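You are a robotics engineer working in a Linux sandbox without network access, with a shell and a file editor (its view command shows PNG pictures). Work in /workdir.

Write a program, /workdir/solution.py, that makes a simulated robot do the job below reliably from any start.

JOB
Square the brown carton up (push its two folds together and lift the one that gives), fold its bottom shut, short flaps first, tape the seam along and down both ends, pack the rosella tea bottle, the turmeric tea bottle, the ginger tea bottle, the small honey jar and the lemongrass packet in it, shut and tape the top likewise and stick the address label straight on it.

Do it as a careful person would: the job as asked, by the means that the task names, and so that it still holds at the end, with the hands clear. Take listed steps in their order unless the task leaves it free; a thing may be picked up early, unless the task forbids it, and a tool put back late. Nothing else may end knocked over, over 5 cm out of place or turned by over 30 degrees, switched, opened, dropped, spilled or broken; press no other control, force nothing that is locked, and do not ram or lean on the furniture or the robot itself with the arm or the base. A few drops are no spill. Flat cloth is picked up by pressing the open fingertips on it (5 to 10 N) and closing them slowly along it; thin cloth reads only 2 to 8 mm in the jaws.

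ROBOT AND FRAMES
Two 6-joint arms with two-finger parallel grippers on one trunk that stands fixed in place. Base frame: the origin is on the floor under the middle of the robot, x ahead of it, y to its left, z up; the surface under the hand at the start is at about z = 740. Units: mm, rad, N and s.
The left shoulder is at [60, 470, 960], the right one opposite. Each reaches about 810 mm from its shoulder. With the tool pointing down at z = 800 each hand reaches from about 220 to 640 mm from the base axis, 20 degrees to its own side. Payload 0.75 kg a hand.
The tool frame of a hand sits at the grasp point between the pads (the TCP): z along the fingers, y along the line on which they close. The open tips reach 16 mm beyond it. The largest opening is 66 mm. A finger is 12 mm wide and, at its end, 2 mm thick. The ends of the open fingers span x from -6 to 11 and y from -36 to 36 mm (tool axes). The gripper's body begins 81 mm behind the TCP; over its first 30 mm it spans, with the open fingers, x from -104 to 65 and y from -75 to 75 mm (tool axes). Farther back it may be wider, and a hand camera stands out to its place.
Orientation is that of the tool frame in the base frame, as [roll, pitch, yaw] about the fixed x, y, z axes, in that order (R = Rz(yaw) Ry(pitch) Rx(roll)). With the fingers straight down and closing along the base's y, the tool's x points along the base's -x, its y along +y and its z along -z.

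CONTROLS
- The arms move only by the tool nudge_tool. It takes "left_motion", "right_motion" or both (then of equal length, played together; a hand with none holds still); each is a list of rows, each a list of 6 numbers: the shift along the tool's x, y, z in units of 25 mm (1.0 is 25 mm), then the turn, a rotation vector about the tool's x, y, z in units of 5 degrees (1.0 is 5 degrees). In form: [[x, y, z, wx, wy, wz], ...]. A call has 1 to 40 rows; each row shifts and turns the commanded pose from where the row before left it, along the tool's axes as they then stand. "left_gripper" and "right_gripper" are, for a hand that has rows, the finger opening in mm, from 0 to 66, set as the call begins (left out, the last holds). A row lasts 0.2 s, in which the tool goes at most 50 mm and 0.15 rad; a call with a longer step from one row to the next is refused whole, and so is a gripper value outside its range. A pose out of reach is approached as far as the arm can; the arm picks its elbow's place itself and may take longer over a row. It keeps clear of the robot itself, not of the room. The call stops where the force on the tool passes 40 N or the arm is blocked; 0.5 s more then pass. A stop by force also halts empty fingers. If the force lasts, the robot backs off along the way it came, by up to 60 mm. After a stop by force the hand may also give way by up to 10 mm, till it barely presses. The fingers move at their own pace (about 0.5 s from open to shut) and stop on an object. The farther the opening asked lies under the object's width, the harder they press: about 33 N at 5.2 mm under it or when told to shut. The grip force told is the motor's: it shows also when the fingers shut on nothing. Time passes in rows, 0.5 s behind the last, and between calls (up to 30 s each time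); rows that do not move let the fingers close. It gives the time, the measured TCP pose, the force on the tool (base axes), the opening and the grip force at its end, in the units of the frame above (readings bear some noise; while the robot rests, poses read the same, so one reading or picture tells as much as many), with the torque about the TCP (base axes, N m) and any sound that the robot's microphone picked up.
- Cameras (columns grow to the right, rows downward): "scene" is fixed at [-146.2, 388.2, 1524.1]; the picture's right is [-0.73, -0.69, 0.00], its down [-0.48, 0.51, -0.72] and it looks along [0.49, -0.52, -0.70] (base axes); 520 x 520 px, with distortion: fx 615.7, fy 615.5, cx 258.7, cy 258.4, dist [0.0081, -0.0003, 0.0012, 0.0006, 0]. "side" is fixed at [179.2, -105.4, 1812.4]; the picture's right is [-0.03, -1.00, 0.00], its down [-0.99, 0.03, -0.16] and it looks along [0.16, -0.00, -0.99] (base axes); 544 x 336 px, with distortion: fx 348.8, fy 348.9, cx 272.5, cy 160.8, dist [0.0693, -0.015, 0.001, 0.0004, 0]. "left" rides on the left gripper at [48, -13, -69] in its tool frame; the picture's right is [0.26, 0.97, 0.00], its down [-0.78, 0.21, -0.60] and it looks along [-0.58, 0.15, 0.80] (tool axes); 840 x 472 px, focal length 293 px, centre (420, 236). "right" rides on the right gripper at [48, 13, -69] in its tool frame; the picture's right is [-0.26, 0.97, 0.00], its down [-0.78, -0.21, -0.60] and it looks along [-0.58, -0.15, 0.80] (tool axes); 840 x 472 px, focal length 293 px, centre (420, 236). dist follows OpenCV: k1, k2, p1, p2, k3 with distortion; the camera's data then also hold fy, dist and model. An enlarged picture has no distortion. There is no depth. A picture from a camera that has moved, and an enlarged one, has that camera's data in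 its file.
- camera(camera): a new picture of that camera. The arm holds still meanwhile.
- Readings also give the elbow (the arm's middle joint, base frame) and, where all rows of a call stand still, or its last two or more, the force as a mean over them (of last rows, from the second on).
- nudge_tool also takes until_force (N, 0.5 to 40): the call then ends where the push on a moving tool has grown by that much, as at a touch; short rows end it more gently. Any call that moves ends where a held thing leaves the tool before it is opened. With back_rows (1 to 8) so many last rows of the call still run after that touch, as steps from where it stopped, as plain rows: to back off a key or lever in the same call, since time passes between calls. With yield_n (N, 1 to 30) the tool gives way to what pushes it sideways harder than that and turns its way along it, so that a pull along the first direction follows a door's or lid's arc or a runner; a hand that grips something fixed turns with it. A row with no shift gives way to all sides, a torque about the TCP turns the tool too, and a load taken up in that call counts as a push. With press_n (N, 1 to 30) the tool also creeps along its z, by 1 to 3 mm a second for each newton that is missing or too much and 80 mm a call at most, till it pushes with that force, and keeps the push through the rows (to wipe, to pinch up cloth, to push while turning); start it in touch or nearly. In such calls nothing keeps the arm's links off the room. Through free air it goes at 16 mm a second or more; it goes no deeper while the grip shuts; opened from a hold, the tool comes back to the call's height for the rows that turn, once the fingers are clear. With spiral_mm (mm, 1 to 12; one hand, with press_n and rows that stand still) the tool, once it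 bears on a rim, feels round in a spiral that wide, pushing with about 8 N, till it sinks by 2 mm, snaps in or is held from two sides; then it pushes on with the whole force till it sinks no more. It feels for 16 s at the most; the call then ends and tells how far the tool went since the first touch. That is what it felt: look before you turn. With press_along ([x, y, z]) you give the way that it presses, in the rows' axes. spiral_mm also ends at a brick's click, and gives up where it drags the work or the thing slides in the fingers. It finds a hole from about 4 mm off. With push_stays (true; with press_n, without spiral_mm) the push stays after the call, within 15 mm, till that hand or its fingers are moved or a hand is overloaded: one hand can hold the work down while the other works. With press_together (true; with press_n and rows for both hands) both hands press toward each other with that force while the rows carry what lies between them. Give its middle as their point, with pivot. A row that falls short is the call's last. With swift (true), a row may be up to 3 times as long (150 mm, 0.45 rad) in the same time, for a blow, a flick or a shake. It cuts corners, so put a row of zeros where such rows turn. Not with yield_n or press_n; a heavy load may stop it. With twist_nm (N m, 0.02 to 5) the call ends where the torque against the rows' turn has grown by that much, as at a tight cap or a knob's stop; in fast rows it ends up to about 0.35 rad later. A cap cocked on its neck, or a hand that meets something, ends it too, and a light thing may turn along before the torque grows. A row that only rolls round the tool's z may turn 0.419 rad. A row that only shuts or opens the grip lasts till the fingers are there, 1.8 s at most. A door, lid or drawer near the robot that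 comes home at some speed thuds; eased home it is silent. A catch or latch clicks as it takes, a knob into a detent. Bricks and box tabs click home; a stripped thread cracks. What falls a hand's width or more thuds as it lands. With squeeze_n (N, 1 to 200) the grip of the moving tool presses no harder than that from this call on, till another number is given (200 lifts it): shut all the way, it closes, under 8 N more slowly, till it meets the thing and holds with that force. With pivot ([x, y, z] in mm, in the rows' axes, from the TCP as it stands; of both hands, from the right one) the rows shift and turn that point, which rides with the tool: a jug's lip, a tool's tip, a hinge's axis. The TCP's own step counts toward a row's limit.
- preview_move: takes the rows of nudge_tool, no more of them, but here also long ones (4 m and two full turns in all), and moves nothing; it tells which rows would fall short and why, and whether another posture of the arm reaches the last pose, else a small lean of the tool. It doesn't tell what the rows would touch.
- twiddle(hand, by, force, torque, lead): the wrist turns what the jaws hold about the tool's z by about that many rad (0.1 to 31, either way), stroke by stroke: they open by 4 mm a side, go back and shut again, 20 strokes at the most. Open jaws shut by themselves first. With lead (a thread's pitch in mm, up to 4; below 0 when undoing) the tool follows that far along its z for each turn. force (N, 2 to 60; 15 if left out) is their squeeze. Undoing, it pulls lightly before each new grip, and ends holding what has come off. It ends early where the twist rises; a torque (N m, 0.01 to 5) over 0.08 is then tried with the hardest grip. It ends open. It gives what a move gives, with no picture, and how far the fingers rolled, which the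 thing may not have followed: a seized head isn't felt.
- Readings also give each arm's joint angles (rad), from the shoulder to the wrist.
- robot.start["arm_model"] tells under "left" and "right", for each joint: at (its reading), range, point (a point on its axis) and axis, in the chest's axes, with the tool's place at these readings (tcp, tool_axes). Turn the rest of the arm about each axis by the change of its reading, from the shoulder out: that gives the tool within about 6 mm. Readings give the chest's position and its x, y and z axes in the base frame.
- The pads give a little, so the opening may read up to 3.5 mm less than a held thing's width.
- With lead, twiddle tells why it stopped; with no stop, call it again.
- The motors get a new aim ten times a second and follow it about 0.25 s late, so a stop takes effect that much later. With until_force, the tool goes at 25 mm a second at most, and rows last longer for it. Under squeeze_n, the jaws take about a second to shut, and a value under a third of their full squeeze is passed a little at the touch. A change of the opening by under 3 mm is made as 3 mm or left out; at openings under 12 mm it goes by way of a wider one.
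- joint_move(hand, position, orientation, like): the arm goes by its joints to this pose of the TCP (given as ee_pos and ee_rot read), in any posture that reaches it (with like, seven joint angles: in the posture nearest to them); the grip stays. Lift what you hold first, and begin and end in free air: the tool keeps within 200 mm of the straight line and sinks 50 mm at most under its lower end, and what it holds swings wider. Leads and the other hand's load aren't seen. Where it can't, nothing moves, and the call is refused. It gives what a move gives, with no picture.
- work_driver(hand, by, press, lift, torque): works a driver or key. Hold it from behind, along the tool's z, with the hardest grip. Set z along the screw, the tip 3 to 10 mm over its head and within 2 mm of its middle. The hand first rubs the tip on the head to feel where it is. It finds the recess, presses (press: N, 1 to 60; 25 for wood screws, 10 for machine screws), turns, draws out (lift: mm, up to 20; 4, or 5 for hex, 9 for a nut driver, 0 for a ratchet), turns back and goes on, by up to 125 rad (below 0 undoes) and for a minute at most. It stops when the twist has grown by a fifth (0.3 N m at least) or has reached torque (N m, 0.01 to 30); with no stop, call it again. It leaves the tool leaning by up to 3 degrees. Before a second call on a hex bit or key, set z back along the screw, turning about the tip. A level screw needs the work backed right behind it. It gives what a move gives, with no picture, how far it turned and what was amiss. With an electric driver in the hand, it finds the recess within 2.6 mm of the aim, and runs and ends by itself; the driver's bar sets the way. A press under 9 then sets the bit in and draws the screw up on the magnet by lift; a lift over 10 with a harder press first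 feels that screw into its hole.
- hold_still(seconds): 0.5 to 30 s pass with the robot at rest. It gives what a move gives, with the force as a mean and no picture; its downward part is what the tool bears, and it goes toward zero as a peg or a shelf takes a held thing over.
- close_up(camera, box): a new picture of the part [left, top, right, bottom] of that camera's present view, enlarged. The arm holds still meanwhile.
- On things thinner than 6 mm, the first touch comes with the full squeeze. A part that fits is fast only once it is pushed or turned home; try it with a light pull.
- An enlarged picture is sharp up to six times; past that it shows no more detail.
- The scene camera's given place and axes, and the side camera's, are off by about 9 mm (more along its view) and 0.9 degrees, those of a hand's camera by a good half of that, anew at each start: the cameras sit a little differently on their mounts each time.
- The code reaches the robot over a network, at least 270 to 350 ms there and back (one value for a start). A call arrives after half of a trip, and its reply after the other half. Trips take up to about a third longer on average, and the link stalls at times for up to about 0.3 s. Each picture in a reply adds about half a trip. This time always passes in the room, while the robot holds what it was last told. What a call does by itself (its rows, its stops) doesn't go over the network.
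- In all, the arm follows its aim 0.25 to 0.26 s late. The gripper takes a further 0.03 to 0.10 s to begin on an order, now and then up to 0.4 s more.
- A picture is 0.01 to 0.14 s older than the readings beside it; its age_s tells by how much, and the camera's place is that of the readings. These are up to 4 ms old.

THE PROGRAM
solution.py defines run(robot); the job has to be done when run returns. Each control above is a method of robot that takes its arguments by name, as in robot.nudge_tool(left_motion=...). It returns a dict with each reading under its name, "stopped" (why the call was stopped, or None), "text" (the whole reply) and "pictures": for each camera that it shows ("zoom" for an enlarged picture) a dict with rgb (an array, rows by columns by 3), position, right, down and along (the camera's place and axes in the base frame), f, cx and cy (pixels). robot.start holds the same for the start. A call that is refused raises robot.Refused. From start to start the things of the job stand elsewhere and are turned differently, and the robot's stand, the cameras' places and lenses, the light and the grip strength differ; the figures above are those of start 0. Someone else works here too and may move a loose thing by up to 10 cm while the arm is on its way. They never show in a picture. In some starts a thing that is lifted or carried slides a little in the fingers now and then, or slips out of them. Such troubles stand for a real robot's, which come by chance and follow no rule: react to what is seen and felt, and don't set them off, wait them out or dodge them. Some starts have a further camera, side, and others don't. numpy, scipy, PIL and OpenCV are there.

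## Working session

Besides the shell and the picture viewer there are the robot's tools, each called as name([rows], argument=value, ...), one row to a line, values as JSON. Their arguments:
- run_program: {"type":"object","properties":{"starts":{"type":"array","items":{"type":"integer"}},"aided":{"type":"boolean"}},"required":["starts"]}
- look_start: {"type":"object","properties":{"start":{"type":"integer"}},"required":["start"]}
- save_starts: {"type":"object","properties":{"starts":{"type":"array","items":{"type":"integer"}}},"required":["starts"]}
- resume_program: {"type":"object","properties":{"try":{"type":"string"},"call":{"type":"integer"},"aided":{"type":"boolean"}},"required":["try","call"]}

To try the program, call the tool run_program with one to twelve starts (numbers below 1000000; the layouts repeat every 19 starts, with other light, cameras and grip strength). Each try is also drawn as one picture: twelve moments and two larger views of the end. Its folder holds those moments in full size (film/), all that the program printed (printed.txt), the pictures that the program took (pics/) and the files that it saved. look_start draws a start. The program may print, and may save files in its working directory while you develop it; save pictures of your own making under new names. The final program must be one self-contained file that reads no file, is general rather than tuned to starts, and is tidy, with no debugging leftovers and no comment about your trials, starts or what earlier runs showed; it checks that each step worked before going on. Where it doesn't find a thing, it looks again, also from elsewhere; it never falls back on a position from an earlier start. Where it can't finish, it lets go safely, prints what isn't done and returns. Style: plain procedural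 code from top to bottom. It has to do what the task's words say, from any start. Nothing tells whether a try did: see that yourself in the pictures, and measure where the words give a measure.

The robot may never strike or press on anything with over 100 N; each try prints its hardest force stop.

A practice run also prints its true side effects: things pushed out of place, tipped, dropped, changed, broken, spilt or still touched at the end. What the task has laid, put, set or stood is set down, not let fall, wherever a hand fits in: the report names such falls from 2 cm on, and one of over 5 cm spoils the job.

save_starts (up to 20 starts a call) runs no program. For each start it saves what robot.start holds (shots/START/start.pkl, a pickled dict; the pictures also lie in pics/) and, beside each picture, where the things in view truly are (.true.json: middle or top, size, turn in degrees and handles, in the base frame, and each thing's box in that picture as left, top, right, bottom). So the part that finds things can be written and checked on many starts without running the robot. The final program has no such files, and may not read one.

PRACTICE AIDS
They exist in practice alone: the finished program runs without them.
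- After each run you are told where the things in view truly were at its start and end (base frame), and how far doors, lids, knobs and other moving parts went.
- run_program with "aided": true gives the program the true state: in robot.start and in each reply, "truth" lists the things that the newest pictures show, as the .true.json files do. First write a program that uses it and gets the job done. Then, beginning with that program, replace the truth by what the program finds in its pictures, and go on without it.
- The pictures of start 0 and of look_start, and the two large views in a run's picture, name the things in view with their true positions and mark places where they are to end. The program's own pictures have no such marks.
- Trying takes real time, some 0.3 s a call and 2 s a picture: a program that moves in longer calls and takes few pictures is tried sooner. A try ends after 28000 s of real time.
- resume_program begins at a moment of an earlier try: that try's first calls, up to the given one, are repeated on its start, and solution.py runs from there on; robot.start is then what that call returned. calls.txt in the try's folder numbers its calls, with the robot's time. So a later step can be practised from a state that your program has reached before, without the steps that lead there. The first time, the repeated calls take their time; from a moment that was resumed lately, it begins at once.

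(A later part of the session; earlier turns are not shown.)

run_program(starts=[3,4,5,6,7,9,10,13,15,17,18,21], aided=true)

```text
start 3: the program ran to its end; ended at 2014 s after 1054 calls; force stops 0; side effects: none; picture: runs/082_start3/film.png
truly, at the start (base frame, mm): brown carton middle [349.0, -175.0, 742.0], turned -75.0 degrees; rosella tea bottle middle [310.0, 1.0, 795.0], turned 140.0 degrees; brown carton inside top [291.0, -190.0, 818.0], turned -75.0 degrees; turmeric tea bottle middle [402.0, 162.0, 795.0], turned 49.0 degrees; ginger tea bottle middle [344.0, 283.0, 795.0], turned -18.0 degrees; small honey jar middle [407.0, 50.0, 772.0], turned -82.0 degrees; lemongrass packet middle [466.0, 251.0, 770.0], turned 174.0 degrees; address label middle [572.0, 131.0, 815.0], turned -82.0 degrees; brown carton left wall middle [340.0, -141.0, 748.0], turned to 2.0 degrees (shut 90.0, open 0.0); brown carton left top flap middle [436.0, -114.0, 748.0], turned to 0.0 degrees (shut 90.0, open 0.0); brown carton front top flap middle [449.0, -147.0, 742.0], turned to 0.0 degrees (shut 90.0, open 0.0); brown carton back wall middle [389.0, -319.0, 751.0], turned to 178.0 degrees (shut 90.0, open 0.0); brown carton left bottom flap middle [243.0, -167.0, 748.0], turned to 0.0 degrees (shut 90.0, open 0.0); brown carton front bottom flap middle [249.0, -202.0, 742.0], turned to 0.0 degrees (shut 90.0, open 0.0); brown carton back top flap middle [489.0, -292.0, 751.0], turned to 0.0 degrees (shut 90.0, open 0.0); brown carton back bottom flap middle [288.0, -347.0, 751.0], turned to 0.0 degrees (shut 90.0, open 0.0)
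truly, at the end (base frame, mm): brown carton middle [315.0, -224.0, 807.0], turned 153.0 degrees; rosella tea bottle middle [371.0, -115.0, 799.0], turned 139.0 degrees; brown carton inside top [350.0, -156.0, 748.0], turned 153.0 degrees; turmeric tea bottle middle [354.0, -159.0, 799.0], turned 13.0 degrees; ginger tea bottle middle [328.0, -201.0, 799.0], turned 171.0 degrees; small honey jar middle [406.0, -151.0, 779.0], turned 107.0 degrees; lemongrass packet middle [314.0, -116.0, 777.0], turned -117.0 degrees; address label middle [332.0, -188.0, 875.0], turned -117.0 degrees; brown carton front top flap middle [332.0, -190.0, 873.0], turned to 90.2 degrees (shut 90.0, open 0.0); brown carton left top flap middle [414.0, -189.0, 869.0], turned to 89.9 degrees (shut 90.0, open 0.0); blue tape gun middle [461.0, -558.0, 769.0], turned 26.0 degrees; brown carton left wall middle [448.0, -205.0, 807.0], turned to 89.1 degrees (shut 90.0, open 0.0); brown carton back top flap middle [365.0, -120.0, 873.0], turned to 90.2 degrees (shut 90.0, open 0.0); brown carton right top flap middle [283.0, -121.0, 869.0], turned to 89.9 degrees (shut 90.0, open 0.0); brown carton front bottom flap middle [332.0, -190.0, 742.0], turned to 90.0 degrees (shut 90.0, open 0.0); brown carton left bottom flap middle [414.0, -189.0, 745.0], turned to 89.7 degrees (shut 90.0, open 0.0)
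truly, parts that move: brown carton left wall turns from 90 (shut) to 0 (open) degrees: 2 at the start, 2 to 135 on the way, 89.1 at the end; brown carton left top flap turns from 90 (shut) to 0 (open) degrees: 0 at the start, 0 to 138.1 on the way, 89.9 at the end; brown carton front top flap turns from 90 (shut) to 0 (open) degrees: 0 at the start, -68.5 to 90.3 on the way, 90.2 at the end; brown carton back wall turns from 90 (shut) to 0 (open) degrees: 178 at the start, 45 to 178 on the way, 90.9 at the end; brown carton left bottom flap turns from 90 (shut) to 0 (open) degrees: 0 at the start, 0 to 162.5 on the way, 89.7 at the end; brown carton front bottom flap turns from 90 (shut) to 0 (open) degrees: 0 at the start, -2.5 to 90.4 on the way, 90 at the end; brown carton back top flap turns from 90 (shut) to 0 (open) degrees: 0 at the start, -76.8 to 90.3 on the way, 90.2 at the end; brown carton back bottom flap turns from 90 (shut) to 0 (open) degrees: 0 at the start, -8.2 to 90.5 on the way, 90 at the end
The carton is packed, taped and labelled.

start 4: the program ran to its end; ended at 2104 s after 1100 calls; force stops 0; side effects: none; picture: runs/082_start4/film.png
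truly, at the start (base frame, mm): brown carton middle [307.0, -240.0, 742.0], turned -79.0 degrees; rosella tea bottle middle [242.0, -38.0, 795.0], turned -93.0 degrees; brown carton inside top [249.0, -251.0, 818.0], turned -79.0 degrees; turmeric tea bottle middle [342.0, -54.0, 795.0], turned 116.0 degrees; ginger tea bottle middle [240.0, 22.0, 795.0], turned -80.0 degrees; small honey jar middle [380.0, 49.0, 772.0], turned 95.0 degrees; lemongrass packet middle [361.0, 185.0, 770.0], turned -157.0 degrees; address label middle [511.0, -7.0, 815.0], turned -122.0 degrees; brown carton back wall middle [335.0, -387.0, 751.0], turned to 178.0 degrees (shut 90.0, open 0.0); brown carton left wall middle [301.0, -205.0, 748.0], turned to 2.0 degrees (shut 90.0, open 0.0); brown carton back bottom flap middle [233.0, -406.0, 751.0], turned to 0.0 degrees (shut 90.0, open 0.0); brown carton back top flap middle [437.0, -368.0, 751.0], turned to 0.0 degrees (shut 90.0, open 0.0); label feeder middle [533.0, -21.0, 777.0], turned -122.0 degrees; brown carton front bottom flap middle [205.0, -259.0, 742.0], turned to 0.0 degrees (shut 90.0, open 0.0); brown carton left bottom flap middle [203.0, -224.0, 748.0], turned to 0.0 degrees (shut 90.0, open 0.0); brown carton front top flap middle [409.0, -221.0, 742.0], turned to 0.0 degrees (shut 90.0, open 0.0)
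truly, at the end (base frame, mm): brown carton middle [319.0, -223.0, 807.0], turned 156.0 degrees; rosella tea bottle middle [357.0, -155.0, 799.0], turned -131.0 degrees; brown carton inside top [350.0, -153.0, 748.0], turned 156.0 degrees; turmeric tea bottle middle [317.0, -189.0, 799.0], turned -49.0 degrees; ginger tea bottle middle [374.0, -106.0, 799.0], turned -10.0 degrees; small honey jar middle [409.0, -142.0, 779.0], turned 113.0 degrees; lemongrass packet middle [316.0, -107.0, 777.0], turned -116.0 degrees; address label middle [334.0, -181.0, 875.0], turned -115.0 degrees; brown carton front top flap middle [334.0, -188.0, 873.0], turned to 90.2 degrees (shut 90.0, open 0.0); brown carton left top flap middle [417.0, -183.0, 869.0], turned to 89.9 degrees (shut 90.0, open 0.0); blue tape gun middle [402.0, -639.0, 769.0], turned 24.0 degrees; brown carton left wall middle [452.0, -198.0, 807.0], turned to 89.4 degrees (shut 90.0, open 0.0); brown carton back top flap middle [365.0, -117.0, 873.0], turned to 90.2 degrees (shut 90.0, open 0.0); brown carton right top flap middle [282.0, -122.0, 869.0], turned to 89.9 degrees (shut 90.0, open 0.0); brown carton front bottom flap middle [334.0, -188.0, 742.0], turned to 90.0 degrees (shut 90.0, open 0.0); brown carton left bottom flap middle [417.0, -183.0, 745.0], turned to 89.7 degrees (shut 90.0, open 0.0)
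truly, parts that move: brown carton back wall turns from 90 (shut) to 0 (open) degrees: 178 at the start, 45 to 178 on the way, 90.6 at the end; brown carton left wall turns from 90 (shut) to 0 (open) degrees: 2 at the start, 2 to 135 on the way, 89.4 at the end; brown carton back bottom flap turns from 90 (shut) to 0 (open) degrees: 0 at the start, -8.7 to 90.5 on the way, 90 at the end; brown carton back top flap turns from 90 (shut) to 0 (open) degrees: 0 at the start, -75.2 to 90.3 on the way, 90.2 at the end; brown carton front bottom flap turns from 90 (shut) to 0 (open) degrees: 0 at the start, -1.4 to 90.4 on the way, 90 at the end; brown carton left bottom flap turns from 90 (shut) to 0 (open) degrees: 0 at the start, 0 to 160.8 on the way, 89.7 at the end; brown carton front top flap turns from 90 (shut) to 0 (open) degrees: 0 at the start, -66.6 to 90.3 on the way, 90.2 at the end; brown carton left top flap turns from 90 (shut) to 0 (open) degrees: 0 at the start, 0 to 138.2 on the way, 89.9 at the end
The carton is packed, taped and labelled.

start 5: the program ran to its end; ended at 2243 s after 1168 calls; force stops 0; side effects: none; picture: runs/082_start5/film.png
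truly, at the start (base frame, mm): brown carton middle [303.0, -240.0, 742.0], turned -93.0 degrees; rosella tea bottle middle [306.0, 74.0, 795.0], turned 113.0 degrees; brown carton inside top [244.0, -237.0, 818.0], turned -93.0 degrees; turmeric tea bottle middle [214.0, 20.0, 795.0], turned 29.0 degrees; ginger tea bottle middle [246.0, 174.0, 795.0], turned 57.0 degrees; small honey jar middle [311.0, -2.0, 772.0], turned 112.0 degrees; lemongrass packet middle [370.0, 187.0, 770.0], turned 152.0 degrees; address label middle [446.0, -7.0, 815.0], turned -108.0 degrees; brown carton left wall middle [305.0, -205.0, 748.0], turned to 2.0 degrees (shut 90.0, open 0.0); brown carton left top flap middle [405.0, -210.0, 748.0], turned to 0.0 degrees (shut 90.0, open 0.0); brown carton back wall middle [296.0, -390.0, 751.0], turned to 178.0 degrees (shut 90.0, open 0.0); brown carton front top flap middle [407.0, -245.0, 742.0], turned to 0.0 degrees (shut 90.0, open 0.0); label feeder middle [470.0, -15.0, 777.0], turned -108.0 degrees; brown carton left bottom flap middle [205.0, -200.0, 748.0], turned to 0.0 degrees (shut 90.0, open 0.0); brown carton back top flap middle [400.0, -395.0, 751.0], turned to 0.0 degrees (shut 90.0, open 0.0); brown carton front bottom flap middle [199.0, -235.0, 742.0], turned to 0.0 degrees (shut 90.0, open 0.0)
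truly, at the end (base frame, mm): brown carton middle [327.0, -226.0, 807.0], turned 156.0 degrees; rosella tea bottle middle [335.0, -201.0, 799.0], turned -51.0 degrees; brown carton inside top [359.0, -156.0, 748.0], turned 156.0 degrees; turmeric tea bottle middle [379.0, -116.0, 799.0], turned 81.0 degrees; ginger tea bottle middle [362.0, -157.0, 799.0], turned -28.0 degrees; small honey jar middle [414.0, -146.0, 779.0], turned 83.0 degrees; lemongrass packet middle [320.0, -115.0, 777.0], turned 64.0 degrees; address label middle [342.0, -186.0, 875.0], turned -114.0 degrees; brown carton front top flap middle [343.0, -191.0, 873.0], turned to 90.2 degrees (shut 90.0, open 0.0); brown carton left top flap middle [425.0, -186.0, 869.0], turned to 89.9 degrees (shut 90.0, open 0.0); blue tape gun middle [403.0, -611.0, 769.0], turned -2.0 degrees; brown carton left wall middle [460.0, -201.0, 807.0], turned to 89.1 degrees (shut 90.0, open 0.0); brown carton back top flap middle [373.0, -120.0, 873.0], turned to 90.2 degrees (shut 90.0, open 0.0); brown carton right top flap middle [291.0, -125.0, 869.0], turned to 89.9 degrees (shut 90.0, open 0.0); brown carton front bottom flap middle [343.0, -191.0, 742.0], turned to 90.0 degrees (shut 90.0, open 0.0); brown carton left bottom flap middle [425.0, -186.0, 745.0], turned to 89.7 degrees (shut 90.0, open 0.0)
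truly, parts that move: brown carton left wall turns from 90 (shut) to 0 (open) degrees: 2 at the start, 2 to 135 on the way, 89.1 at the end; brown carton left top flap turns from 90 (shut) to 0 (open) degrees: 0 at the start, 0 to 138.1 on the way, 89.9 at the end; brown carton back wall turns from 90 (shut) to 0 (open) degrees: 178 at the start, 45 to 178 on the way, 90.9 at the end; brown carton front top flap turns from 90 (shut) to 0 (open) degrees: 0 at the start, -70.7 to 90.3 on the way, 90.2 at the end; brown carton left bottom flap turns from 90 (shut) to 0 (open) degrees: 0 at the start, 0 to 159.1 on the way, 89.7 at the end; brown carton back top flap turns from 90 (shut) to 0 (open) degrees: 0 at the start, -74.6 to 90.3 on the way, 90.2 at the end; brown carton front bottom flap turns from 90 (shut) to 0 (open) degrees: 0 at the start, 0 to 90.4 on the way, 90 at the end; brown carton right wall turns from 90 (shut) to 0 (open) degrees: 2 at the start, 2 to 135 on the way, 89.1 at the end
The carton is packed, taped and labelled.

start 6: the program ran to its end; ended at 2334 s after 1262 calls; force stops 0; side effects: none; picture: runs/082_start6/film.png
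truly, at the start (base frame, mm): brown carton middle [363.0, -175.0, 742.0], turned -90.0 degrees; rosella tea bottle middle [500.0, -28.0, 795.0], turned 103.0 degrees; brown carton inside top [303.0, -175.0, 818.0], turned -90.0 degrees; turmeric tea bottle middle [288.0, 209.0, 795.0], turned 49.0 degrees; ginger tea bottle middle [360.0, 232.0, 795.0], turned -72.0 degrees; small honey jar middle [352.0, -26.0, 772.0], turned -101.0 degrees; lemongrass packet middle [356.0, 114.0, 770.0], turned 95.0 degrees; address label middle [478.0, 75.0, 815.0], turned -90.0 degrees; brown carton left wall middle [363.0, -140.0, 748.0], turned to 2.0 degrees (shut 90.0, open 0.0); brown carton left bottom flap middle [263.0, -140.0, 748.0], turned to 0.0 degrees (shut 90.0, open 0.0); brown carton front bottom flap middle [259.0, -175.0, 742.0], turned to 0.0 degrees (shut 90.0, open 0.0); brown carton left top flap middle [463.0, -140.0, 748.0], turned to 0.0 degrees (shut 90.0, open 0.0); brown carton front top flap middle [467.0, -175.0, 742.0], turned to 0.0 degrees (shut 90.0, open 0.0); brown carton back wall middle [363.0, -325.0, 751.0], turned to 178.0 degrees (shut 90.0, open 0.0); brown carton back bottom flap middle [259.0, -325.0, 751.0], turned to 0.0 degrees (shut 90.0, open 0.0); brown carton right wall middle [363.0, -360.0, 744.0], turned to 2.0 degrees (shut 90.0, open 0.0)
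truly, at the end (base frame, mm): brown carton middle [316.0, -234.0, 807.0], turned 157.0 degrees; rosella tea bottle middle [355.0, -164.0, 799.0], turned -15.0 degrees; brown carton inside top [346.0, -163.0, 748.0], turned 157.0 degrees; turmeric tea bottle middle [366.0, -121.0, 799.0], turned 70.0 degrees; ginger tea bottle middle [327.0, -207.0, 799.0], turned 126.0 degrees; small honey jar middle [405.0, -147.0, 779.0], turned -130.0 degrees; lemongrass packet middle [312.0, -125.0, 777.0], turned 63.0 degrees; address label middle [329.0, -196.0, 875.0], turned -111.0 degrees; brown carton front top flap middle [331.0, -199.0, 873.0], turned to 90.2 degrees (shut 90.0, open 0.0); brown carton left top flap middle [413.0, -191.0, 869.0], turned to 89.9 degrees (shut 90.0, open 0.0); blue tape gun middle [365.0, -569.0, 769.0], turned 11.0 degrees; brown carton left wall middle [448.0, -206.0, 807.0], turned to 89.6 degrees (shut 90.0, open 0.0); brown carton back top flap middle [360.0, -127.0, 873.0], turned to 90.2 degrees (shut 90.0, open 0.0); brown carton right top flap middle [277.0, -134.0, 869.0], turned to 89.9 degrees (shut 90.0, open 0.0); brown carton front bottom flap middle [331.0, -199.0, 742.0], turned to 90.0 degrees (shut 90.0, open 0.0); brown carton left bottom flap middle [413.0, -191.0, 745.0], turned to 89.7 degrees (shut 90.0, open 0.0)
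truly, parts that move: brown carton left wall turns from 90 (shut) to 0 (open) degrees: 2 at the start, 2 to 130.4 on the way, 89.6 at the end; brown carton left bottom flap turns from 90 (shut) to 0 (open) degrees: 0 at the start, 0 to 166.7 on the way, 89.7 at the end; brown carton front bottom flap turns from 90 (shut) to 0 (open) degrees: 0 at the start, -16.1 to 90.5 on the way, 90 at the end; brown carton left top flap turns from 90 (shut) to 0 (open) degrees: 0 at the start, 0 to 138.1 on the way, 89.9 at the end; brown carton front top flap turns from 90 (shut) to 0 (open) degrees: 0 at the start, -71.4 to 90.3 on the way, 90.2 at the end; brown carton back wall turns from 90 (shut) to 0 (open) degrees: 178 at the start, 49.6 to 178 on the way, 90.4 at the end; brown carton back bottom flap turns from 90 (shut) to 0 (open) degrees: 0 at the start, -23.7 to 90.6 on the way, 90 at the end; brown carton right wall turns from 90 (shut) to 0 (open) degrees: 2 at the start, 2 to 130.4 on the way, 89.6 at the end
The carton is packed, taped and labelled.

start 7: the program ran to its end; ended at 2628 s after 1333 calls; force stops 0; side effects: none; picture: runs/082_start7/film.png
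truly, at the start (base frame, mm): brown carton middle [435.0, -127.0, 742.0], turned -52.0 degrees; rosella tea bottle middle [343.0, 58.0, 795.0], turned -72.0 degrees; brown carton inside top [388.0, -163.0, 818.0], turned -52.0 degrees; turmeric tea bottle middle [323.0, 186.0, 795.0], turned -159.0 degrees; ginger tea bottle middle [353.0, 306.0, 795.0], turned 105.0 degrees; small honey jar middle [450.0, 105.0, 772.0], turned -12.0 degrees; lemongrass packet middle [451.0, 286.0, 770.0], turned -63.0 degrees; address label middle [611.0, 149.0, 815.0], turned -107.0 degrees; brown carton left bottom flap middle [335.0, -160.0, 748.0], turned to 0.0 degrees (shut 90.0, open 0.0); brown carton left wall middle [414.0, -99.0, 748.0], turned to 2.0 degrees (shut 90.0, open 0.0); brown carton front bottom flap middle [353.0, -190.0, 742.0], turned to 0.0 degrees (shut 90.0, open 0.0); brown carton left top flap middle [493.0, -37.0, 748.0], turned to 0.0 degrees (shut 90.0, open 0.0); brown carton front top flap middle [517.0, -63.0, 742.0], turned to 0.0 degrees (shut 90.0, open 0.0); brown carton back bottom flap middle [446.0, -309.0, 751.0], turned to 0.0 degrees (shut 90.0, open 0.0); brown carton back wall middle [528.0, -245.0, 751.0], turned to 178.0 degrees (shut 90.0, open 0.0); label feeder middle [636.0, 141.0, 777.0], turned -107.0 degrees
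truly, at the end (base frame, mm): brown carton middle [338.0, -224.0, 807.0], turned 158.0 degrees; rosella tea bottle middle [371.0, -155.0, 799.0], turned 169.0 degrees; brown carton inside top [367.0, -153.0, 748.0], turned 158.0 degrees; turmeric tea bottle middle [384.0, -106.0, 799.0], turned -142.0 degrees; ginger tea bottle middle [338.0, -196.0, 799.0], turned -55.0 degrees; small honey jar middle [423.0, -142.0, 779.0], turned 173.0 degrees; lemongrass packet middle [328.0, -112.0, 777.0], turned 67.0 degrees; address label middle [352.0, -188.0, 875.0], turned -112.0 degrees; brown carton front top flap middle [352.0, -189.0, 873.0], turned to 90.2 degrees (shut 90.0, open 0.0); brown carton left top flap middle [434.0, -180.0, 869.0], turned to 89.9 degrees (shut 90.0, open 0.0); blue tape gun middle [528.0, -479.0, 769.0], turned 5.0 degrees; brown carton left wall middle [470.0, -194.0, 807.0], turned to 89.2 degrees (shut 90.0, open 0.0); brown carton back top flap middle [379.0, -116.0, 873.0], turned to 90.2 degrees (shut 90.0, open 0.0); brown carton right top flap middle [298.0, -125.0, 869.0], turned to 89.9 degrees (shut 90.0, open 0.0); brown carton front bottom flap middle [352.0, -189.0, 742.0], turned to 90.0 degrees (shut 90.0, open 0.0); brown carton left bottom flap middle [434.0, -180.0, 745.0], turned to 89.7 degrees (shut 90.0, open 0.0)
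truly, parts that move: brown carton left bottom flap turns from 90 (shut) to 0 (open) degrees: 0 at the start, 0 to 152.1 on the way, 89.7 at the end; brown carton left wall turns from 90 (shut) to 0 (open) degrees: 2 at the start, 2 to 135 on the way, 89.2 at the end; brown carton front bottom flap turns from 90 (shut) to 0 (open) degrees: 0 at the start, -1.4 to 90.5 on the way, 90 at the end; brown carton left top flap turns from 90 (shut) to 0 (open) degrees: 0 at the start, 0 to 138.2 on the way, 89.9 at the end; brown carton front top flap turns from 90 (shut) to 0 (open) degrees: 0 at the start, -68.7 to 90.3 on the way, 90.2 at the end; brown carton back bottom flap turns from 90 (shut) to 0 (open) degrees: 0 at the start, -12.4 to 90.5 on the way, 90 at the end; brown carton back wall turns from 90 (shut) to 0 (open) degrees: 178 at the start, 45 to 178 on the way, 90.8 at the end; brown carton back top flap turns from 90 (shut) to 0 (open) degrees: 0 at the start, -75.6 to 90.3 on the way, 90.2 at the end
The carton is packed, taped and labelled.

start 9: the program ran to its end; ended at 945 s after 460 calls; force stops 1, the hardest at 78 N; side effects: none; picture: runs/082_start9/film.png
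truly, at the start (base frame, mm): brown carton middle [353.0, -207.0, 742.0], turned -97.0 degrees; rosella tea bottle middle [502.0, -72.0, 795.0], turned -80.0 degrees; brown carton inside top [294.0, -201.0, 818.0], turned -97.0 degrees; turmeric tea bottle middle [300.0, 29.0, 795.0], turned 178.0 degrees; ginger tea bottle middle [291.0, 120.0, 795.0], turned -78.0 degrees; small honey jar middle [371.0, -45.0, 772.0], turned 73.0 degrees; lemongrass packet middle [453.0, 163.0, 770.0], turned -138.0 degrees; address label middle [482.0, 34.0, 815.0], turned -85.0 degrees; label feeder middle [508.0, 36.0, 777.0], turned -85.0 degrees; brown carton left wall middle [357.0, -173.0, 748.0], turned to 2.0 degrees (shut 90.0, open 0.0); brown carton back wall middle [336.0, -356.0, 751.0], turned to 178.0 degrees (shut 90.0, open 0.0); brown carton left bottom flap middle [258.0, -161.0, 748.0], turned to 0.0 degrees (shut 90.0, open 0.0); brown carton front bottom flap middle [250.0, -195.0, 742.0], turned to 0.0 degrees (shut 90.0, open 0.0); brown carton left top flap middle [456.0, -184.0, 748.0], turned to 0.0 degrees (shut 90.0, open 0.0); brown carton back bottom flap middle [233.0, -344.0, 751.0], turned to 0.0 degrees (shut 90.0, open 0.0); brown carton front top flap middle [456.0, -219.0, 742.0], turned to 0.0 degrees (shut 90.0, open 0.0)
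truly, at the end (base frame, mm): brown carton middle [378.0, -267.0, 881.0], turned -100.0 degrees; rosella tea bottle middle [426.0, 265.0, 795.0], turned -79.0 degrees; brown carton inside top [453.0, -280.0, 941.0], turned -100.0 degrees; turmeric tea bottle middle [335.0, 207.0, 795.0], turned 178.0 degrees; ginger tea bottle middle [291.0, 120.0, 795.0], turned -78.0 degrees; small honey jar middle [573.0, 192.0, 772.0], turned 126.0 degrees; lemongrass packet middle [453.0, 163.0, 770.0], turned -138.0 degrees; address label middle [482.0, 34.0, 815.0], turned -85.0 degrees; brown carton front bottom flap middle [378.0, -267.0, 985.0], turned to 0.3 degrees (shut 90.0, open 0.0); brown carton left bottom flap middle [464.0, -209.0, 936.0], turned to 101.0 degrees (shut 90.0, open 0.0); brown carton back bottom flap middle [529.0, -299.0, 985.0], turned to -1.2 degrees (shut 90.0, open 0.0); brown carton left wall middle [472.0, -173.0, 881.0], turned to 87.4 degrees (shut 90.0, open 0.0); brown carton right bottom flap middle [436.0, -384.0, 980.0], turned to 13.7 degrees (shut 90.0, open 0.0); brown carton back wall middle [528.0, -299.0, 881.0], turned to 92.6 degrees (shut 90.0, open 0.0); brown carton right wall middle [434.0, -393.0, 881.0], turned to 87.4 degrees (shut 90.0, open 0.0); brown carton left top flap middle [472.0, -173.0, 782.0], turned to 0.9 degrees (shut 90.0, open 0.0)
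truly, parts that move: brown carton left wall turns from 90 (shut) to 0 (open) degrees: 2 at the start, 2 to 120.4 on the way, 87.4 at the end; brown carton back wall turns from 90 (shut) to 0 (open) degrees: 178 at the start, 59.6 to 178 on the way, 92.6 at the end; brown carton left bottom flap turns from 90 (shut) to 0 (open) degrees: 0 at the start, 0 to 169.6 on the way, 101 at the end; brown carton front bottom flap turns from 90 (shut) to 0 (open) degrees: 0 at the start, -7.3 to 0.3 on the way, 0.3 at the end; brown carton left top flap turns from 90 (shut) to 0 (open) degrees: 0 at the start, 0 to 0.9 on the way, 0.9 at the end; brown carton back bottom flap turns from 90 (shut) to 0 (open) degrees: 0 at the start, -7.6 to 1.8 on the way, -1.2 at the end; brown carton front top flap turns from 90 (shut) to 0 (open) degrees: 0 at the start, -12.4 to 4.5 on the way, 1.1 at the end; brown carton right wall turns from 90 (shut) to 0 (open) degrees: 2 at the start, 2 to 120.4 on the way, 87.4 at the end

start 10: the program ran to its end; ended at 2528 s after 1289 calls; force stops 0; side effects: none; picture: runs/082_start10/film.png
truly, at the start (base frame, mm): brown carton middle [462.0, -215.0, 742.0], turned -56.0 degrees; rosella tea bottle middle [312.0, -19.0, 795.0], turned -84.0 degrees; brown carton inside top [413.0, -249.0, 818.0], turned -56.0 degrees; turmeric tea bottle middle [407.0, -37.0, 795.0], turned -157.0 degrees; ginger tea bottle middle [385.0, 72.0, 795.0], turned 40.0 degrees; small honey jar middle [492.0, 216.0, 772.0], turned 95.0 degrees; lemongrass packet middle [443.0, 141.0, 770.0], turned -179.0 degrees; address label middle [589.0, 82.0, 815.0], turned -88.0 degrees; label feeder middle [615.0, 83.0, 777.0], turned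 -88.0 degrees; brown carton left top flap middle [525.0, -129.0, 748.0], turned to 0.0 degrees (shut 90.0, open 0.0); brown carton left wall middle [442.0, -186.0, 748.0], turned to 2.0 degrees (shut 90.0, open 0.0); brown carton left bottom flap middle [360.0, -243.0, 748.0], turned to 0.0 degrees (shut 90.0, open 0.0); brown carton front top flap middle [548.0, -156.0, 742.0], turned to 0.0 degrees (shut 90.0, open 0.0); brown carton front bottom flap middle [377.0, -274.0, 742.0], turned to 0.0 degrees (shut 90.0, open 0.0)
truly, at the end (base frame, mm): brown carton middle [328.0, -221.0, 807.0], turned 156.0 degrees; rosella tea bottle middle [386.0, -110.0, 799.0], turned -67.0 degrees; brown carton inside top [360.0, -151.0, 748.0], turned 156.0 degrees; turmeric tea bottle middle [362.0, -154.0, 799.0], turned 72.0 degrees; ginger tea bottle middle [342.0, -197.0, 799.0], turned -123.0 degrees; small honey jar middle [420.0, -141.0, 779.0], turned 32.0 degrees; lemongrass packet middle [327.0, -111.0, 777.0], turned -116.0 degrees; address label middle [343.0, -183.0, 875.0], turned -115.0 degrees; brown carton front top flap middle [344.0, -186.0, 873.0], turned to 90.2 degrees (shut 90.0, open 0.0); brown carton left top flap middle [426.0, -180.0, 869.0], turned to 89.9 degrees (shut 90.0, open 0.0); blue tape gun middle [496.0, -583.0, 769.0], turned 25.0 degrees; brown carton left wall middle [461.0, -196.0, 807.0], turned to 89.5 degrees (shut 90.0, open 0.0); brown carton back top flap middle [374.0, -115.0, 873.0], turned to 90.2 degrees (shut 90.0, open 0.0); brown carton right top flap middle [292.0, -120.0, 869.0], turned to 89.9 degrees (shut 90.0, open 0.0); brown carton front bottom flap middle [344.0, -186.0, 742.0], turned to 90.0 degrees (shut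 90.0, open 0.0); brown carton left bottom flap middle [426.0, -180.0, 745.0], turned to 89.7 degrees (shut 90.0, open 0.0)
truly, parts that move: brown carton left top flap turns from 90 (shut) to 0 (open) degrees: 0 at the start, 0 to 138.2 on the way, 89.9 at the end; brown carton left wall turns from 90 (shut) to 0 (open) degrees: 2 at the start, 2 to 135 on the way, 89.5 at the end; brown carton left bottom flap turns from 90 (shut) to 0 (open) degrees: 0 at the start, 0 to 164.1 on the way, 89.7 at the end; brown carton front top flap turns from 90 (shut) to 0 (open) degrees: 0 at the start, -67.4 to 90.3 on the way, 90.2 at the end; brown carton front bottom flap turns from 90 (shut) to 0 (open) degrees: 0 at the start, -2.5 to 90.4 on the way, 90 at the end; brown carton back bottom flap turns from 90 (shut) to 0 (open) degrees: 0 at the start, -11.9 to 90.5 on the way, 90 at the end; brown carton back wall turns from 90 (shut) to 0 (open) degrees: 178 at the start, 45 to 178 on the way, 90.5 at the end; brown carton back top flap turns from 90 (shut) to 0 (open) degrees: 0 at the start, -74.6 to 90.3 on the way, 90.2 at the end
The carton is packed, taped and labelled.

start 13: the program ran to its end; ended at 2242 s after 1306 calls; force stops 0; side effects: none; picture: runs/082_start13/film.png
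truly, at the start (base frame, mm): brown carton middle [526.0, -246.0, 742.0], turned -121.0 degrees; rosella tea bottle middle [434.0, 206.0, 795.0], turned -180.0 degrees; brown carton inside top [475.0, -215.0, 818.0], turned -121.0 degrees; turmeric tea bottle middle [452.0, 20.0, 795.0], turned -173.0 degrees; ginger tea bottle middle [348.0, 103.0, 795.0], turned 110.0 degrees; small honey jar middle [415.0, -47.0, 772.0], turned 83.0 degrees; lemongrass packet middle [330.0, 238.0, 770.0], turned -62.0 degrees; address label middle [558.0, 80.0, 815.0], turned -66.0 degrees; label feeder middle [581.0, 91.0, 777.0], turned -66.0 degrees; brown carton front bottom flap middle [437.0, -192.0, 742.0], turned to 0.0 degrees (shut 90.0, open 0.0); brown carton left bottom flap middle [458.0, -164.0, 748.0], turned to 0.0 degrees (shut 90.0, open 0.0); brown carton back bottom flap middle [359.0, -320.0, 751.0], turned to 0.0 degrees (shut 90.0, open 0.0); brown carton right bottom flap middle [344.0, -352.0, 744.0], turned to -0.0 degrees (shut 90.0, open 0.0); brown carton left wall middle [544.0, -216.0, 748.0], turned to 2.0 degrees (shut 90.0, open 0.0); brown carton back wall middle [448.0, -374.0, 751.0], turned to 178.0 degrees (shut 90.0, open 0.0); brown carton right wall middle [429.0, -404.0, 744.0], turned to 2.0 degrees (shut 90.0, open 0.0)
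truly, at the end (base frame, mm): brown carton middle [340.0, -228.0, 807.0], turned 158.0 degrees; rosella tea bottle middle [434.0, 206.0, 795.0], turned -180.0 degrees; brown carton inside top [368.0, -157.0, 748.0], turned 158.0 degrees; turmeric tea bottle middle [385.0, -113.0, 799.0], turned -168.0 degrees; ginger tea bottle middle [583.0, 358.0, 795.0], turned 109.0 degrees; small honey jar middle [420.0, -149.0, 780.0], turned 100.0 degrees; lemongrass packet middle [332.0, -117.0, 777.0], turned -115.0 degrees; address label middle [558.0, 80.0, 815.0], turned -66.0 degrees; brown carton front top flap middle [332.0, -248.0, 905.0], turned to -34.0 degrees (shut 90.0, open 0.0); label feeder middle [581.0, 91.0, 777.0], turned -66.0 degrees; brown carton left top flap middle [469.0, -197.0, 907.0], turned to 0.0 degrees (shut 90.0, open 0.0); brown carton right top flap middle [261.0, -114.0, 907.0], turned to -0.0 degrees (shut 90.0, open 0.0); brown carton left wall middle [469.0, -197.0, 807.0], turned to 87.4 degrees (shut 90.0, open 0.0); brown carton back top flap middle [399.0, -62.0, 904.0], turned to -36.5 degrees (shut 90.0, open 0.0); brown carton front bottom flap middle [354.0, -193.0, 742.0], turned to 90.3 degrees (shut 90.0, open 0.0); blue tape gun middle [537.0, -626.0, 769.0], turned 18.0 degrees
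truly, parts that move: brown carton front bottom flap turns from 90 (shut) to 0 (open) degrees: 0 at the start, 0 to 90.5 on the way, 90.3 at the end; brown carton left bottom flap turns from 90 (shut) to 0 (open) degrees: 0 at the start, 0 to 166 on the way, 90 at the end; brown carton back bottom flap turns from 90 (shut) to 0 (open) degrees: 0 at the start, -10.2 to 90.5 on the way, 90.3 at the end; brown carton right bottom flap turns from 90 (shut) to 0 (open) degrees: -0 at the start, -0 to 167.2 on the way, 90 at the end; brown carton left wall turns from 90 (shut) to 0 (open) degrees: 2 at the start, 2 to 135 on the way, 87.4 at the end; brown carton back wall turns from 90 (shut) to 0 (open) degrees: 178 at the start, 45 to 178 on the way, 92.6 at the end; brown carton right wall turns from 90 (shut) to 0 (open) degrees: 2 at the start, 2 to 135 on the way, 87.4 at the end; brown carton back top flap turns from 90 (shut) to 0 (open) degrees: 0 at the start, -74.6 to 1.6 on the way, -36.5 at the end

start 15: the program ran to its end; ended at 2381 s after 1211 calls; force stops 0; side effects: none; picture: runs/082_start15/film.png
truly, at the start (base frame, mm): brown carton middle [330.0, -158.0, 742.0], turned -72.0 degrees; rosella tea bottle middle [213.0, 267.0, 795.0], turned -152.0 degrees; brown carton inside top [273.0, -176.0, 818.0], turned -72.0 degrees; turmeric tea bottle middle [267.0, 160.0, 795.0], turned -93.0 degrees; ginger tea bottle middle [346.0, 287.0, 795.0], turned -87.0 degrees; small honey jar middle [223.0, 55.0, 772.0], turned -60.0 degrees; lemongrass packet middle [336.0, 165.0, 770.0], turned 77.0 degrees; address label middle [446.0, 137.0, 815.0], turned -89.0 degrees; brown carton left wall middle [319.0, -125.0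, 748.0], turned to 2.0 degrees (shut 90.0, open 0.0); brown carton left top flap middle [414.0, -94.0, 748.0], turned to 0.0 degrees (shut 90.0, open 0.0); brown carton left bottom flap middle [224.0, -155.0, 748.0], turned to 0.0 degrees (shut 90.0, open 0.0); brown carton front top flap middle [429.0, -126.0, 742.0], turned to 0.0 degrees (shut 90.0, open 0.0); brown carton front bottom flap middle [231.0, -190.0, 742.0], turned to 0.0 degrees (shut 90.0, open 0.0); brown carton back wall middle [376.0, -300.0, 751.0], turned to 178.0 degrees (shut 90.0, open 0.0); brown carton back top flap middle [475.0, -268.0, 751.0], turned to 0.0 degrees (shut 90.0, open 0.0); brown carton back bottom flap middle [277.0, -333.0, 751.0], turned to 0.0 degrees (shut 90.0, open 0.0)
truly, at the end (base frame, mm): brown carton middle [311.0, -231.0, 807.0], turned 157.0 degrees; rosella tea bottle middle [359.0, -115.0, 799.0], turned -137.0 degrees; brown carton inside top [341.0, -160.0, 748.0], turned 157.0 degrees; turmeric tea bottle middle [318.0, -205.0, 799.0], turned 104.0 degrees; ginger tea bottle middle [345.0, -163.0, 799.0], turned -124.0 degrees; small honey jar middle [402.0, -144.0, 779.0], turned -75.0 degrees; lemongrass packet middle [306.0, -115.0, 777.0], turned 65.0 degrees; address label middle [326.0, -195.0, 875.0], turned -115.0 degrees; brown carton front top flap middle [326.0, -195.0, 873.0], turned to 90.2 degrees (shut 90.0, open 0.0); blue tape gun middle [411.0, -468.0, 769.0], turned 10.0 degrees; brown carton left top flap middle [408.0, -188.0, 869.0], turned to 89.9 degrees (shut 90.0, open 0.0); brown carton left wall middle [443.0, -202.0, 807.0], turned to 89.5 degrees (shut 90.0, open 0.0); brown carton back top flap middle [355.0, -123.0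, 873.0], turned to 90.2 degrees (shut 90.0, open 0.0); brown carton right top flap middle [272.0, -131.0, 869.0], turned to 89.9 degrees (shut 90.0, open 0.0); label feeder middle [472.0, 137.0, 777.0], turned -89.0 degrees; brown carton front bottom flap middle [326.0, -195.0, 742.0], turned to 90.0 degrees (shut 90.0, open 0.0)
truly, parts that move: brown carton left wall turns from 90 (shut) to 0 (open) degrees: 2 at the start, 2 to 135 on the way, 89.5 at the end; brown carton left top flap turns from 90 (shut) to 0 (open) degrees: 0 at the start, 0 to 138.2 on the way, 89.9 at the end; brown carton left bottom flap turns from 90 (shut) to 0 (open) degrees: 0 at the start, -0.2 to 162.7 on the way, 89.7 at the end; brown carton front top flap turns from 90 (shut) to 0 (open) degrees: 0 at the start, -68.1 to 90.3 on the way, 90.2 at the end; brown carton front bottom flap turns from 90 (shut) to 0 (open) degrees: 0 at the start, 0 to 90.5 on the way, 90 at the end; brown carton back wall turns from 90 (shut) to 0 (open) degrees: 178 at the start, 45 to 178 on the way, 90.5 at the end; brown carton back top flap turns from 90 (shut) to 0 (open) degrees: 0 at the start, -74.5 to 90.3 on the way, 90.2 at the end; brown carton back bottom flap turns from 90 (shut) to 0 (open) degrees: 0 at the start, -9.9 to 90.5 on the way, 90 at the end
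The carton is packed, taped and labelled.

start 17: the program ran to its end; ended at 2177 s after 1173 calls; force stops 0; side effects: none; picture: runs/082_start17/film.png
truly, at the start (base frame, mm): brown carton middle [336.0, -263.0, 742.0], turned -84.0 degrees; rosella tea bottle middle [276.0, -86.0, 795.0], turned -95.0 degrees; brown carton inside top [276.0, -270.0, 818.0], turned -84.0 degrees; turmeric tea bottle middle [338.0, -82.0, 795.0], turned -69.0 degrees; ginger tea bottle middle [443.0, 211.0, 795.0], turned 154.0 degrees; small honey jar middle [336.0, 137.0, 772.0], turned 136.0 degrees; lemongrass packet middle [389.0, 43.0, 770.0], turned -93.0 degrees; address label middle [509.0, 12.0, 815.0], turned -78.0 degrees; brown carton back top flap middle [455.0, -401.0, 751.0], turned to 0.0 degrees (shut 90.0, open 0.0); label feeder middle [534.0, 17.0, 777.0], turned -78.0 degrees; brown carton back wall middle [352.0, -412.0, 751.0], turned to 178.0 degrees (shut 90.0, open 0.0); blue tape gun middle [468.0, -600.0, 769.0], turned 31.0 degrees; brown carton front top flap middle [439.0, -252.0, 742.0], turned to 0.0 degrees (shut 90.0, open 0.0); brown carton back bottom flap middle [249.0, -424.0, 751.0], turned to 0.0 degrees (shut 90.0, open 0.0); brown carton left top flap middle [431.0, -217.0, 748.0], turned to 0.0 degrees (shut 90.0, open 0.0); brown carton left wall middle [332.0, -228.0, 748.0], turned to 2.0 degrees (shut 90.0, open 0.0)
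truly, at the end (base frame, mm): brown carton middle [307.0, -221.0, 807.0], turned 155.0 degrees; rosella tea bottle middle [340.0, -154.0, 799.0], turned -131.0 degrees; brown carton inside top [339.0, -151.0, 748.0], turned 155.0 degrees; turmeric tea bottle middle [362.0, -108.0, 799.0], turned -73.0 degrees; ginger tea bottle middle [317.0, -194.0, 799.0], turned -10.0 degrees; small honey jar middle [396.0, -143.0, 779.0], turned 108.0 degrees; lemongrass packet middle [306.0, -109.0, 777.0], turned 63.0 degrees; address label middle [326.0, -179.0, 875.0], turned -115.0 degrees; brown carton front top flap middle [323.0, -186.0, 873.0], turned to 90.2 degrees (shut 90.0, open 0.0); brown carton left top flap middle [405.0, -183.0, 869.0], turned to 89.9 degrees (shut 90.0, open 0.0); blue tape gun middle [459.0, -600.0, 769.0], turned 32.0 degrees; brown carton left wall middle [440.0, -199.0, 807.0], turned to 89.3 degrees (shut 90.0, open 0.0); brown carton back top flap middle [354.0, -116.0, 873.0], turned to 90.2 degrees (shut 90.0, open 0.0); brown carton right top flap middle [272.0, -119.0, 869.0], turned to 89.9 degrees (shut 90.0, open 0.0); brown carton front bottom flap middle [323.0, -186.0, 742.0], turned to 90.0 degrees (shut 90.0, open 0.0); brown carton left bottom flap middle [405.0, -183.0, 745.0], turned to 89.7 degrees (shut 90.0, open 0.0)
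truly, parts that move: brown carton back top flap turns from 90 (shut) to 0 (open) degrees: 0 at the start, -74.5 to 90.3 on the way, 90.2 at the end; brown carton back wall turns from 90 (shut) to 0 (open) degrees: 178 at the start, 45 to 178 on the way, 90.7 at the end; brown carton front top flap turns from 90 (shut) to 0 (open) degrees: 0 at the start, -69.3 to 90.3 on the way, 90.2 at the end; brown carton back bottom flap turns from 90 (shut) to 0 (open) degrees: 0 at the start, -7.6 to 90.5 on the way, 90 at the end; brown carton left top flap turns from 90 (shut) to 0 (open) degrees: 0 at the start, 0 to 138.1 on the way, 89.9 at the end; brown carton left wall turns from 90 (shut) to 0 (open) degrees: 2 at the start, 2 to 135 on the way, 89.3 at the end; brown carton left bottom flap turns from 90 (shut) to 0 (open) degrees: 0 at the start, 0 to 163.8 on the way, 89.7 at the end; brown carton front bottom flap turns from 90 (shut) to 0 (open) degrees: 0 at the start, -2.2 to 90.5 on the way, 90 at the end
The carton is packed, taped and labelled.

start 18: the program ran to its end; ended at 1235 s after 630 calls; force stops 0; side effects: none; picture: runs/082_start18/film.png
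truly, at the start (base frame, mm): brown carton middle [477.0, -272.0, 742.0], turned -73.0 degrees; rosella tea bottle middle [288.0, -73.0, 795.0], turned 166.0 degrees; brown carton inside top [420.0, -289.0, 818.0], turned -73.0 degrees; turmeric tea bottle middle [270.0, 60.0, 795.0], turned -88.0 degrees; ginger tea bottle middle [342.0, 184.0, 795.0], turned 179.0 degrees; small honey jar middle [399.0, -2.0, 772.0], turned -82.0 degrees; lemongrass packet middle [426.0, 113.0, 770.0], turned -149.0 degrees; address label middle [567.0, -10.0, 815.0], turned -77.0 degrees; brown carton left bottom flap middle [371.0, -267.0, 748.0], turned to 0.0 degrees (shut 90.0, open 0.0); brown carton front bottom flap middle [377.0, -302.0, 742.0], turned to 0.0 degrees (shut 90.0, open 0.0); brown carton left wall middle [467.0, -238.0, 748.0], turned to 2.0 degrees (shut 90.0, open 0.0); brown carton back bottom flap middle [421.0, -445.0, 751.0], turned to 0.0 degrees (shut 90.0, open 0.0); brown carton left top flap middle [562.0, -209.0, 748.0], turned to 0.0 degrees (shut 90.0, open 0.0); brown carton front top flap middle [576.0, -241.0, 742.0], turned to 0.0 degrees (shut 90.0, open 0.0); brown carton back wall middle [520.0, -415.0, 751.0], turned to 178.0 degrees (shut 90.0, open 0.0); brown carton right bottom flap middle [435.0, -478.0, 744.0], turned to -0.0 degrees (shut 90.0, open 0.0)
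truly, at the end (base frame, mm): brown carton middle [323.0, -233.0, 807.0], turned 157.0 degrees; rosella tea bottle middle [548.0, 127.0, 795.0], turned 166.0 degrees; brown carton inside top [352.0, -162.0, 748.0], turned 157.0 degrees; turmeric tea bottle middle [270.0, 60.0, 795.0], turned -88.0 degrees; ginger tea bottle middle [342.0, 184.0, 795.0], turned 179.0 degrees; small honey jar middle [428.0, 239.0, 772.0], turned -83.0 degrees; lemongrass packet middle [426.0, 113.0, 770.0], turned -149.0 degrees; address label middle [567.0, -10.0, 815.0], turned -77.0 degrees; brown carton left top flap middle [452.0, -203.0, 907.0], turned to 0.0 degrees (shut 90.0, open 0.0); brown carton front top flap middle [323.0, -232.0, 911.0], turned to 0.9 degrees (shut 90.0, open 0.0); brown carton back top flap middle [375.0, -89.0, 911.0], turned to 0.4 degrees (shut 90.0, open 0.0); brown carton left wall middle [452.0, -203.0, 807.0], turned to 87.4 degrees (shut 90.0, open 0.0); brown carton right top flap middle [246.0, -118.0, 907.0], turned to 0.0 degrees (shut 90.0, open 0.0); brown carton back wall middle [376.0, -88.0, 807.0], turned to 92.6 degrees (shut 90.0, open 0.0); brown carton left bottom flap middle [416.0, -190.0, 746.0], turned to 91.1 degrees (shut 90.0, open 0.0); brown carton right wall middle [246.0, -117.0, 807.0], turned to 87.4 degrees (shut 90.0, open 0.0)
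truly, parts that move: brown carton left bottom flap turns from 90 (shut) to 0 (open) degrees: 0 at the start, 0 to 161.8 on the way, 91.1 at the end; brown carton front bottom flap turns from 90 (shut) to 0 (open) degrees: 0 at the start, 0 to 90.4 on the way, 90.1 at the end; brown carton left wall turns from 90 (shut) to 0 (open) degrees: 2 at the start, 2 to 135 on the way, 87.4 at the end; brown carton back bottom flap turns from 90 (shut) to 0 (open) degrees: 0 at the start, -8.2 to 90.5 on the way, 90.3 at the end; brown carton left top flap turns from 90 (shut) to 0 (open) degrees: 0 at the start, 0 to 0 on the way, 0 at the end; brown carton front top flap turns from 90 (shut) to 0 (open) degrees: 0 at the start, -0.9 to 1.4 on the way, 0.9 at the end; brown carton back wall turns from 90 (shut) to 0 (open) degrees: 178 at the start, 45 to 178 on the way, 92.6 at the end; brown carton right bottom flap turns from 90 (shut) to 0 (open) degrees: -0 at the start, -0 to 166.5 on the way, 92.1 at the end

start 21: the program ran to its end; ended at 2202 s after 1177 calls; force stops 0; side effects: none; picture: runs/082_start21/film.png
truly, at the start (base frame, mm): brown carton middle [413.0, -225.0, 742.0], turned -90.0 degrees; rosella tea bottle middle [325.0, 134.0, 795.0], turned -125.0 degrees; brown carton inside top [353.0, -225.0, 818.0], turned -90.0 degrees; turmeric tea bottle middle [366.0, -50.0, 795.0], turned 175.0 degrees; ginger tea bottle middle [323.0, 33.0, 795.0], turned -106.0 degrees; small honey jar middle [443.0, -49.0, 772.0], turned 48.0 degrees; lemongrass packet middle [414.0, 103.0, 770.0], turned -32.0 degrees; address label middle [528.0, 25.0, 815.0], turned -90.0 degrees; brown carton left bottom flap middle [313.0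, -190.0, 748.0], turned to 0.0 degrees (shut 90.0, open 0.0); brown carton front bottom flap middle [309.0, -225.0, 742.0], turned to 0.0 degrees (shut 90.0, open 0.0); brown carton back bottom flap middle [309.0, -375.0, 751.0], turned to 0.0 degrees (shut 90.0, open 0.0); brown carton left wall middle [413.0, -190.0, 748.0], turned to 2.0 degrees (shut 90.0, open 0.0); brown carton back wall middle [413.0, -375.0, 751.0], turned to 178.0 degrees (shut 90.0, open 0.0); brown carton right bottom flap middle [313.0, -410.0, 744.0], turned to -0.0 degrees (shut 90.0, open 0.0); label feeder middle [554.0, 25.0, 777.0], turned -90.0 degrees; brown carton right wall middle [413.0, -410.0, 744.0], turned to 2.0 degrees (shut 90.0, open 0.0)
truly, at the end (base frame, mm): brown carton middle [319.0, -226.0, 807.0], turned 156.0 degrees; rosella tea bottle middle [367.0, -116.0, 799.0], turned -106.0 degrees; brown carton inside top [350.0, -156.0, 748.0], turned 156.0 degrees; turmeric tea bottle middle [353.0, -159.0, 799.0], turned 50.0 degrees; ginger tea bottle middle [323.0, -200.0, 799.0], turned 93.0 degrees; small honey jar middle [402.0, -151.0, 779.0], turned -44.0 degrees; lemongrass packet middle [315.0, -116.0, 777.0], turned 63.0 degrees; address label middle [334.0, -186.0, 875.0], turned -114.0 degrees; brown carton front top flap middle [334.0, -192.0, 873.0], turned to 90.2 degrees (shut 90.0, open 0.0); brown carton left top flap middle [416.0, -186.0, 869.0], turned to 89.9 degrees (shut 90.0, open 0.0); blue tape gun middle [409.0, -615.0, 769.0], turned 11.0 degrees; brown carton left wall middle [451.0, -201.0, 807.0], turned to 88.9 degrees (shut 90.0, open 0.0); brown carton back top flap middle [364.0, -120.0, 873.0], turned to 90.2 degrees (shut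 90.0, open 0.0); brown carton right top flap middle [282.0, -125.0, 869.0], turned to 89.9 degrees (shut 90.0, open 0.0); brown carton front bottom flap middle [334.0, -192.0, 742.0], turned to 90.0 degrees (shut 90.0, open 0.0); brown carton left bottom flap middle [416.0, -186.0, 745.0], turned to 89.7 degrees (shut 90.0, open 0.0)
truly, parts that move: brown carton left bottom flap turns from 90 (shut) to 0 (open) degrees: 0 at the start, 0 to 161.6 on the way, 89.7 at the end; brown carton front bottom flap turns from 90 (shut) to 0 (open) degrees: 0 at the start, -0.5 to 90.4 on the way, 90 at the end; brown carton back bottom flap turns from 90 (shut) to 0 (open) degrees: 0 at the start, -7.5 to 90.4 on the way, 90 at the end; brown carton left wall turns from 90 (shut) to 0 (open) degrees: 2 at the start, 2 to 135 on the way, 88.9 at the end; brown carton back wall turns from 90 (shut) to 0 (open) degrees: 178 at the start, 45 to 178 on the way, 91.1 at the end; brown carton right bottom flap turns from 90 (shut) to 0 (open) degrees: -0 at the start, -0 to 165 on the way, 89.7 at the end; brown carton right wall turns from 90 (shut) to 0 (open) degrees: 2 at the start, 2 to 135 on the way, 88.9 at the end; brown carton left top flap turns from 90 (shut) to 0 (open) degrees: 0 at the start, 0 to 138.2 on the way, 89.9 at the end
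The carton is packed, taped and labelled.
```

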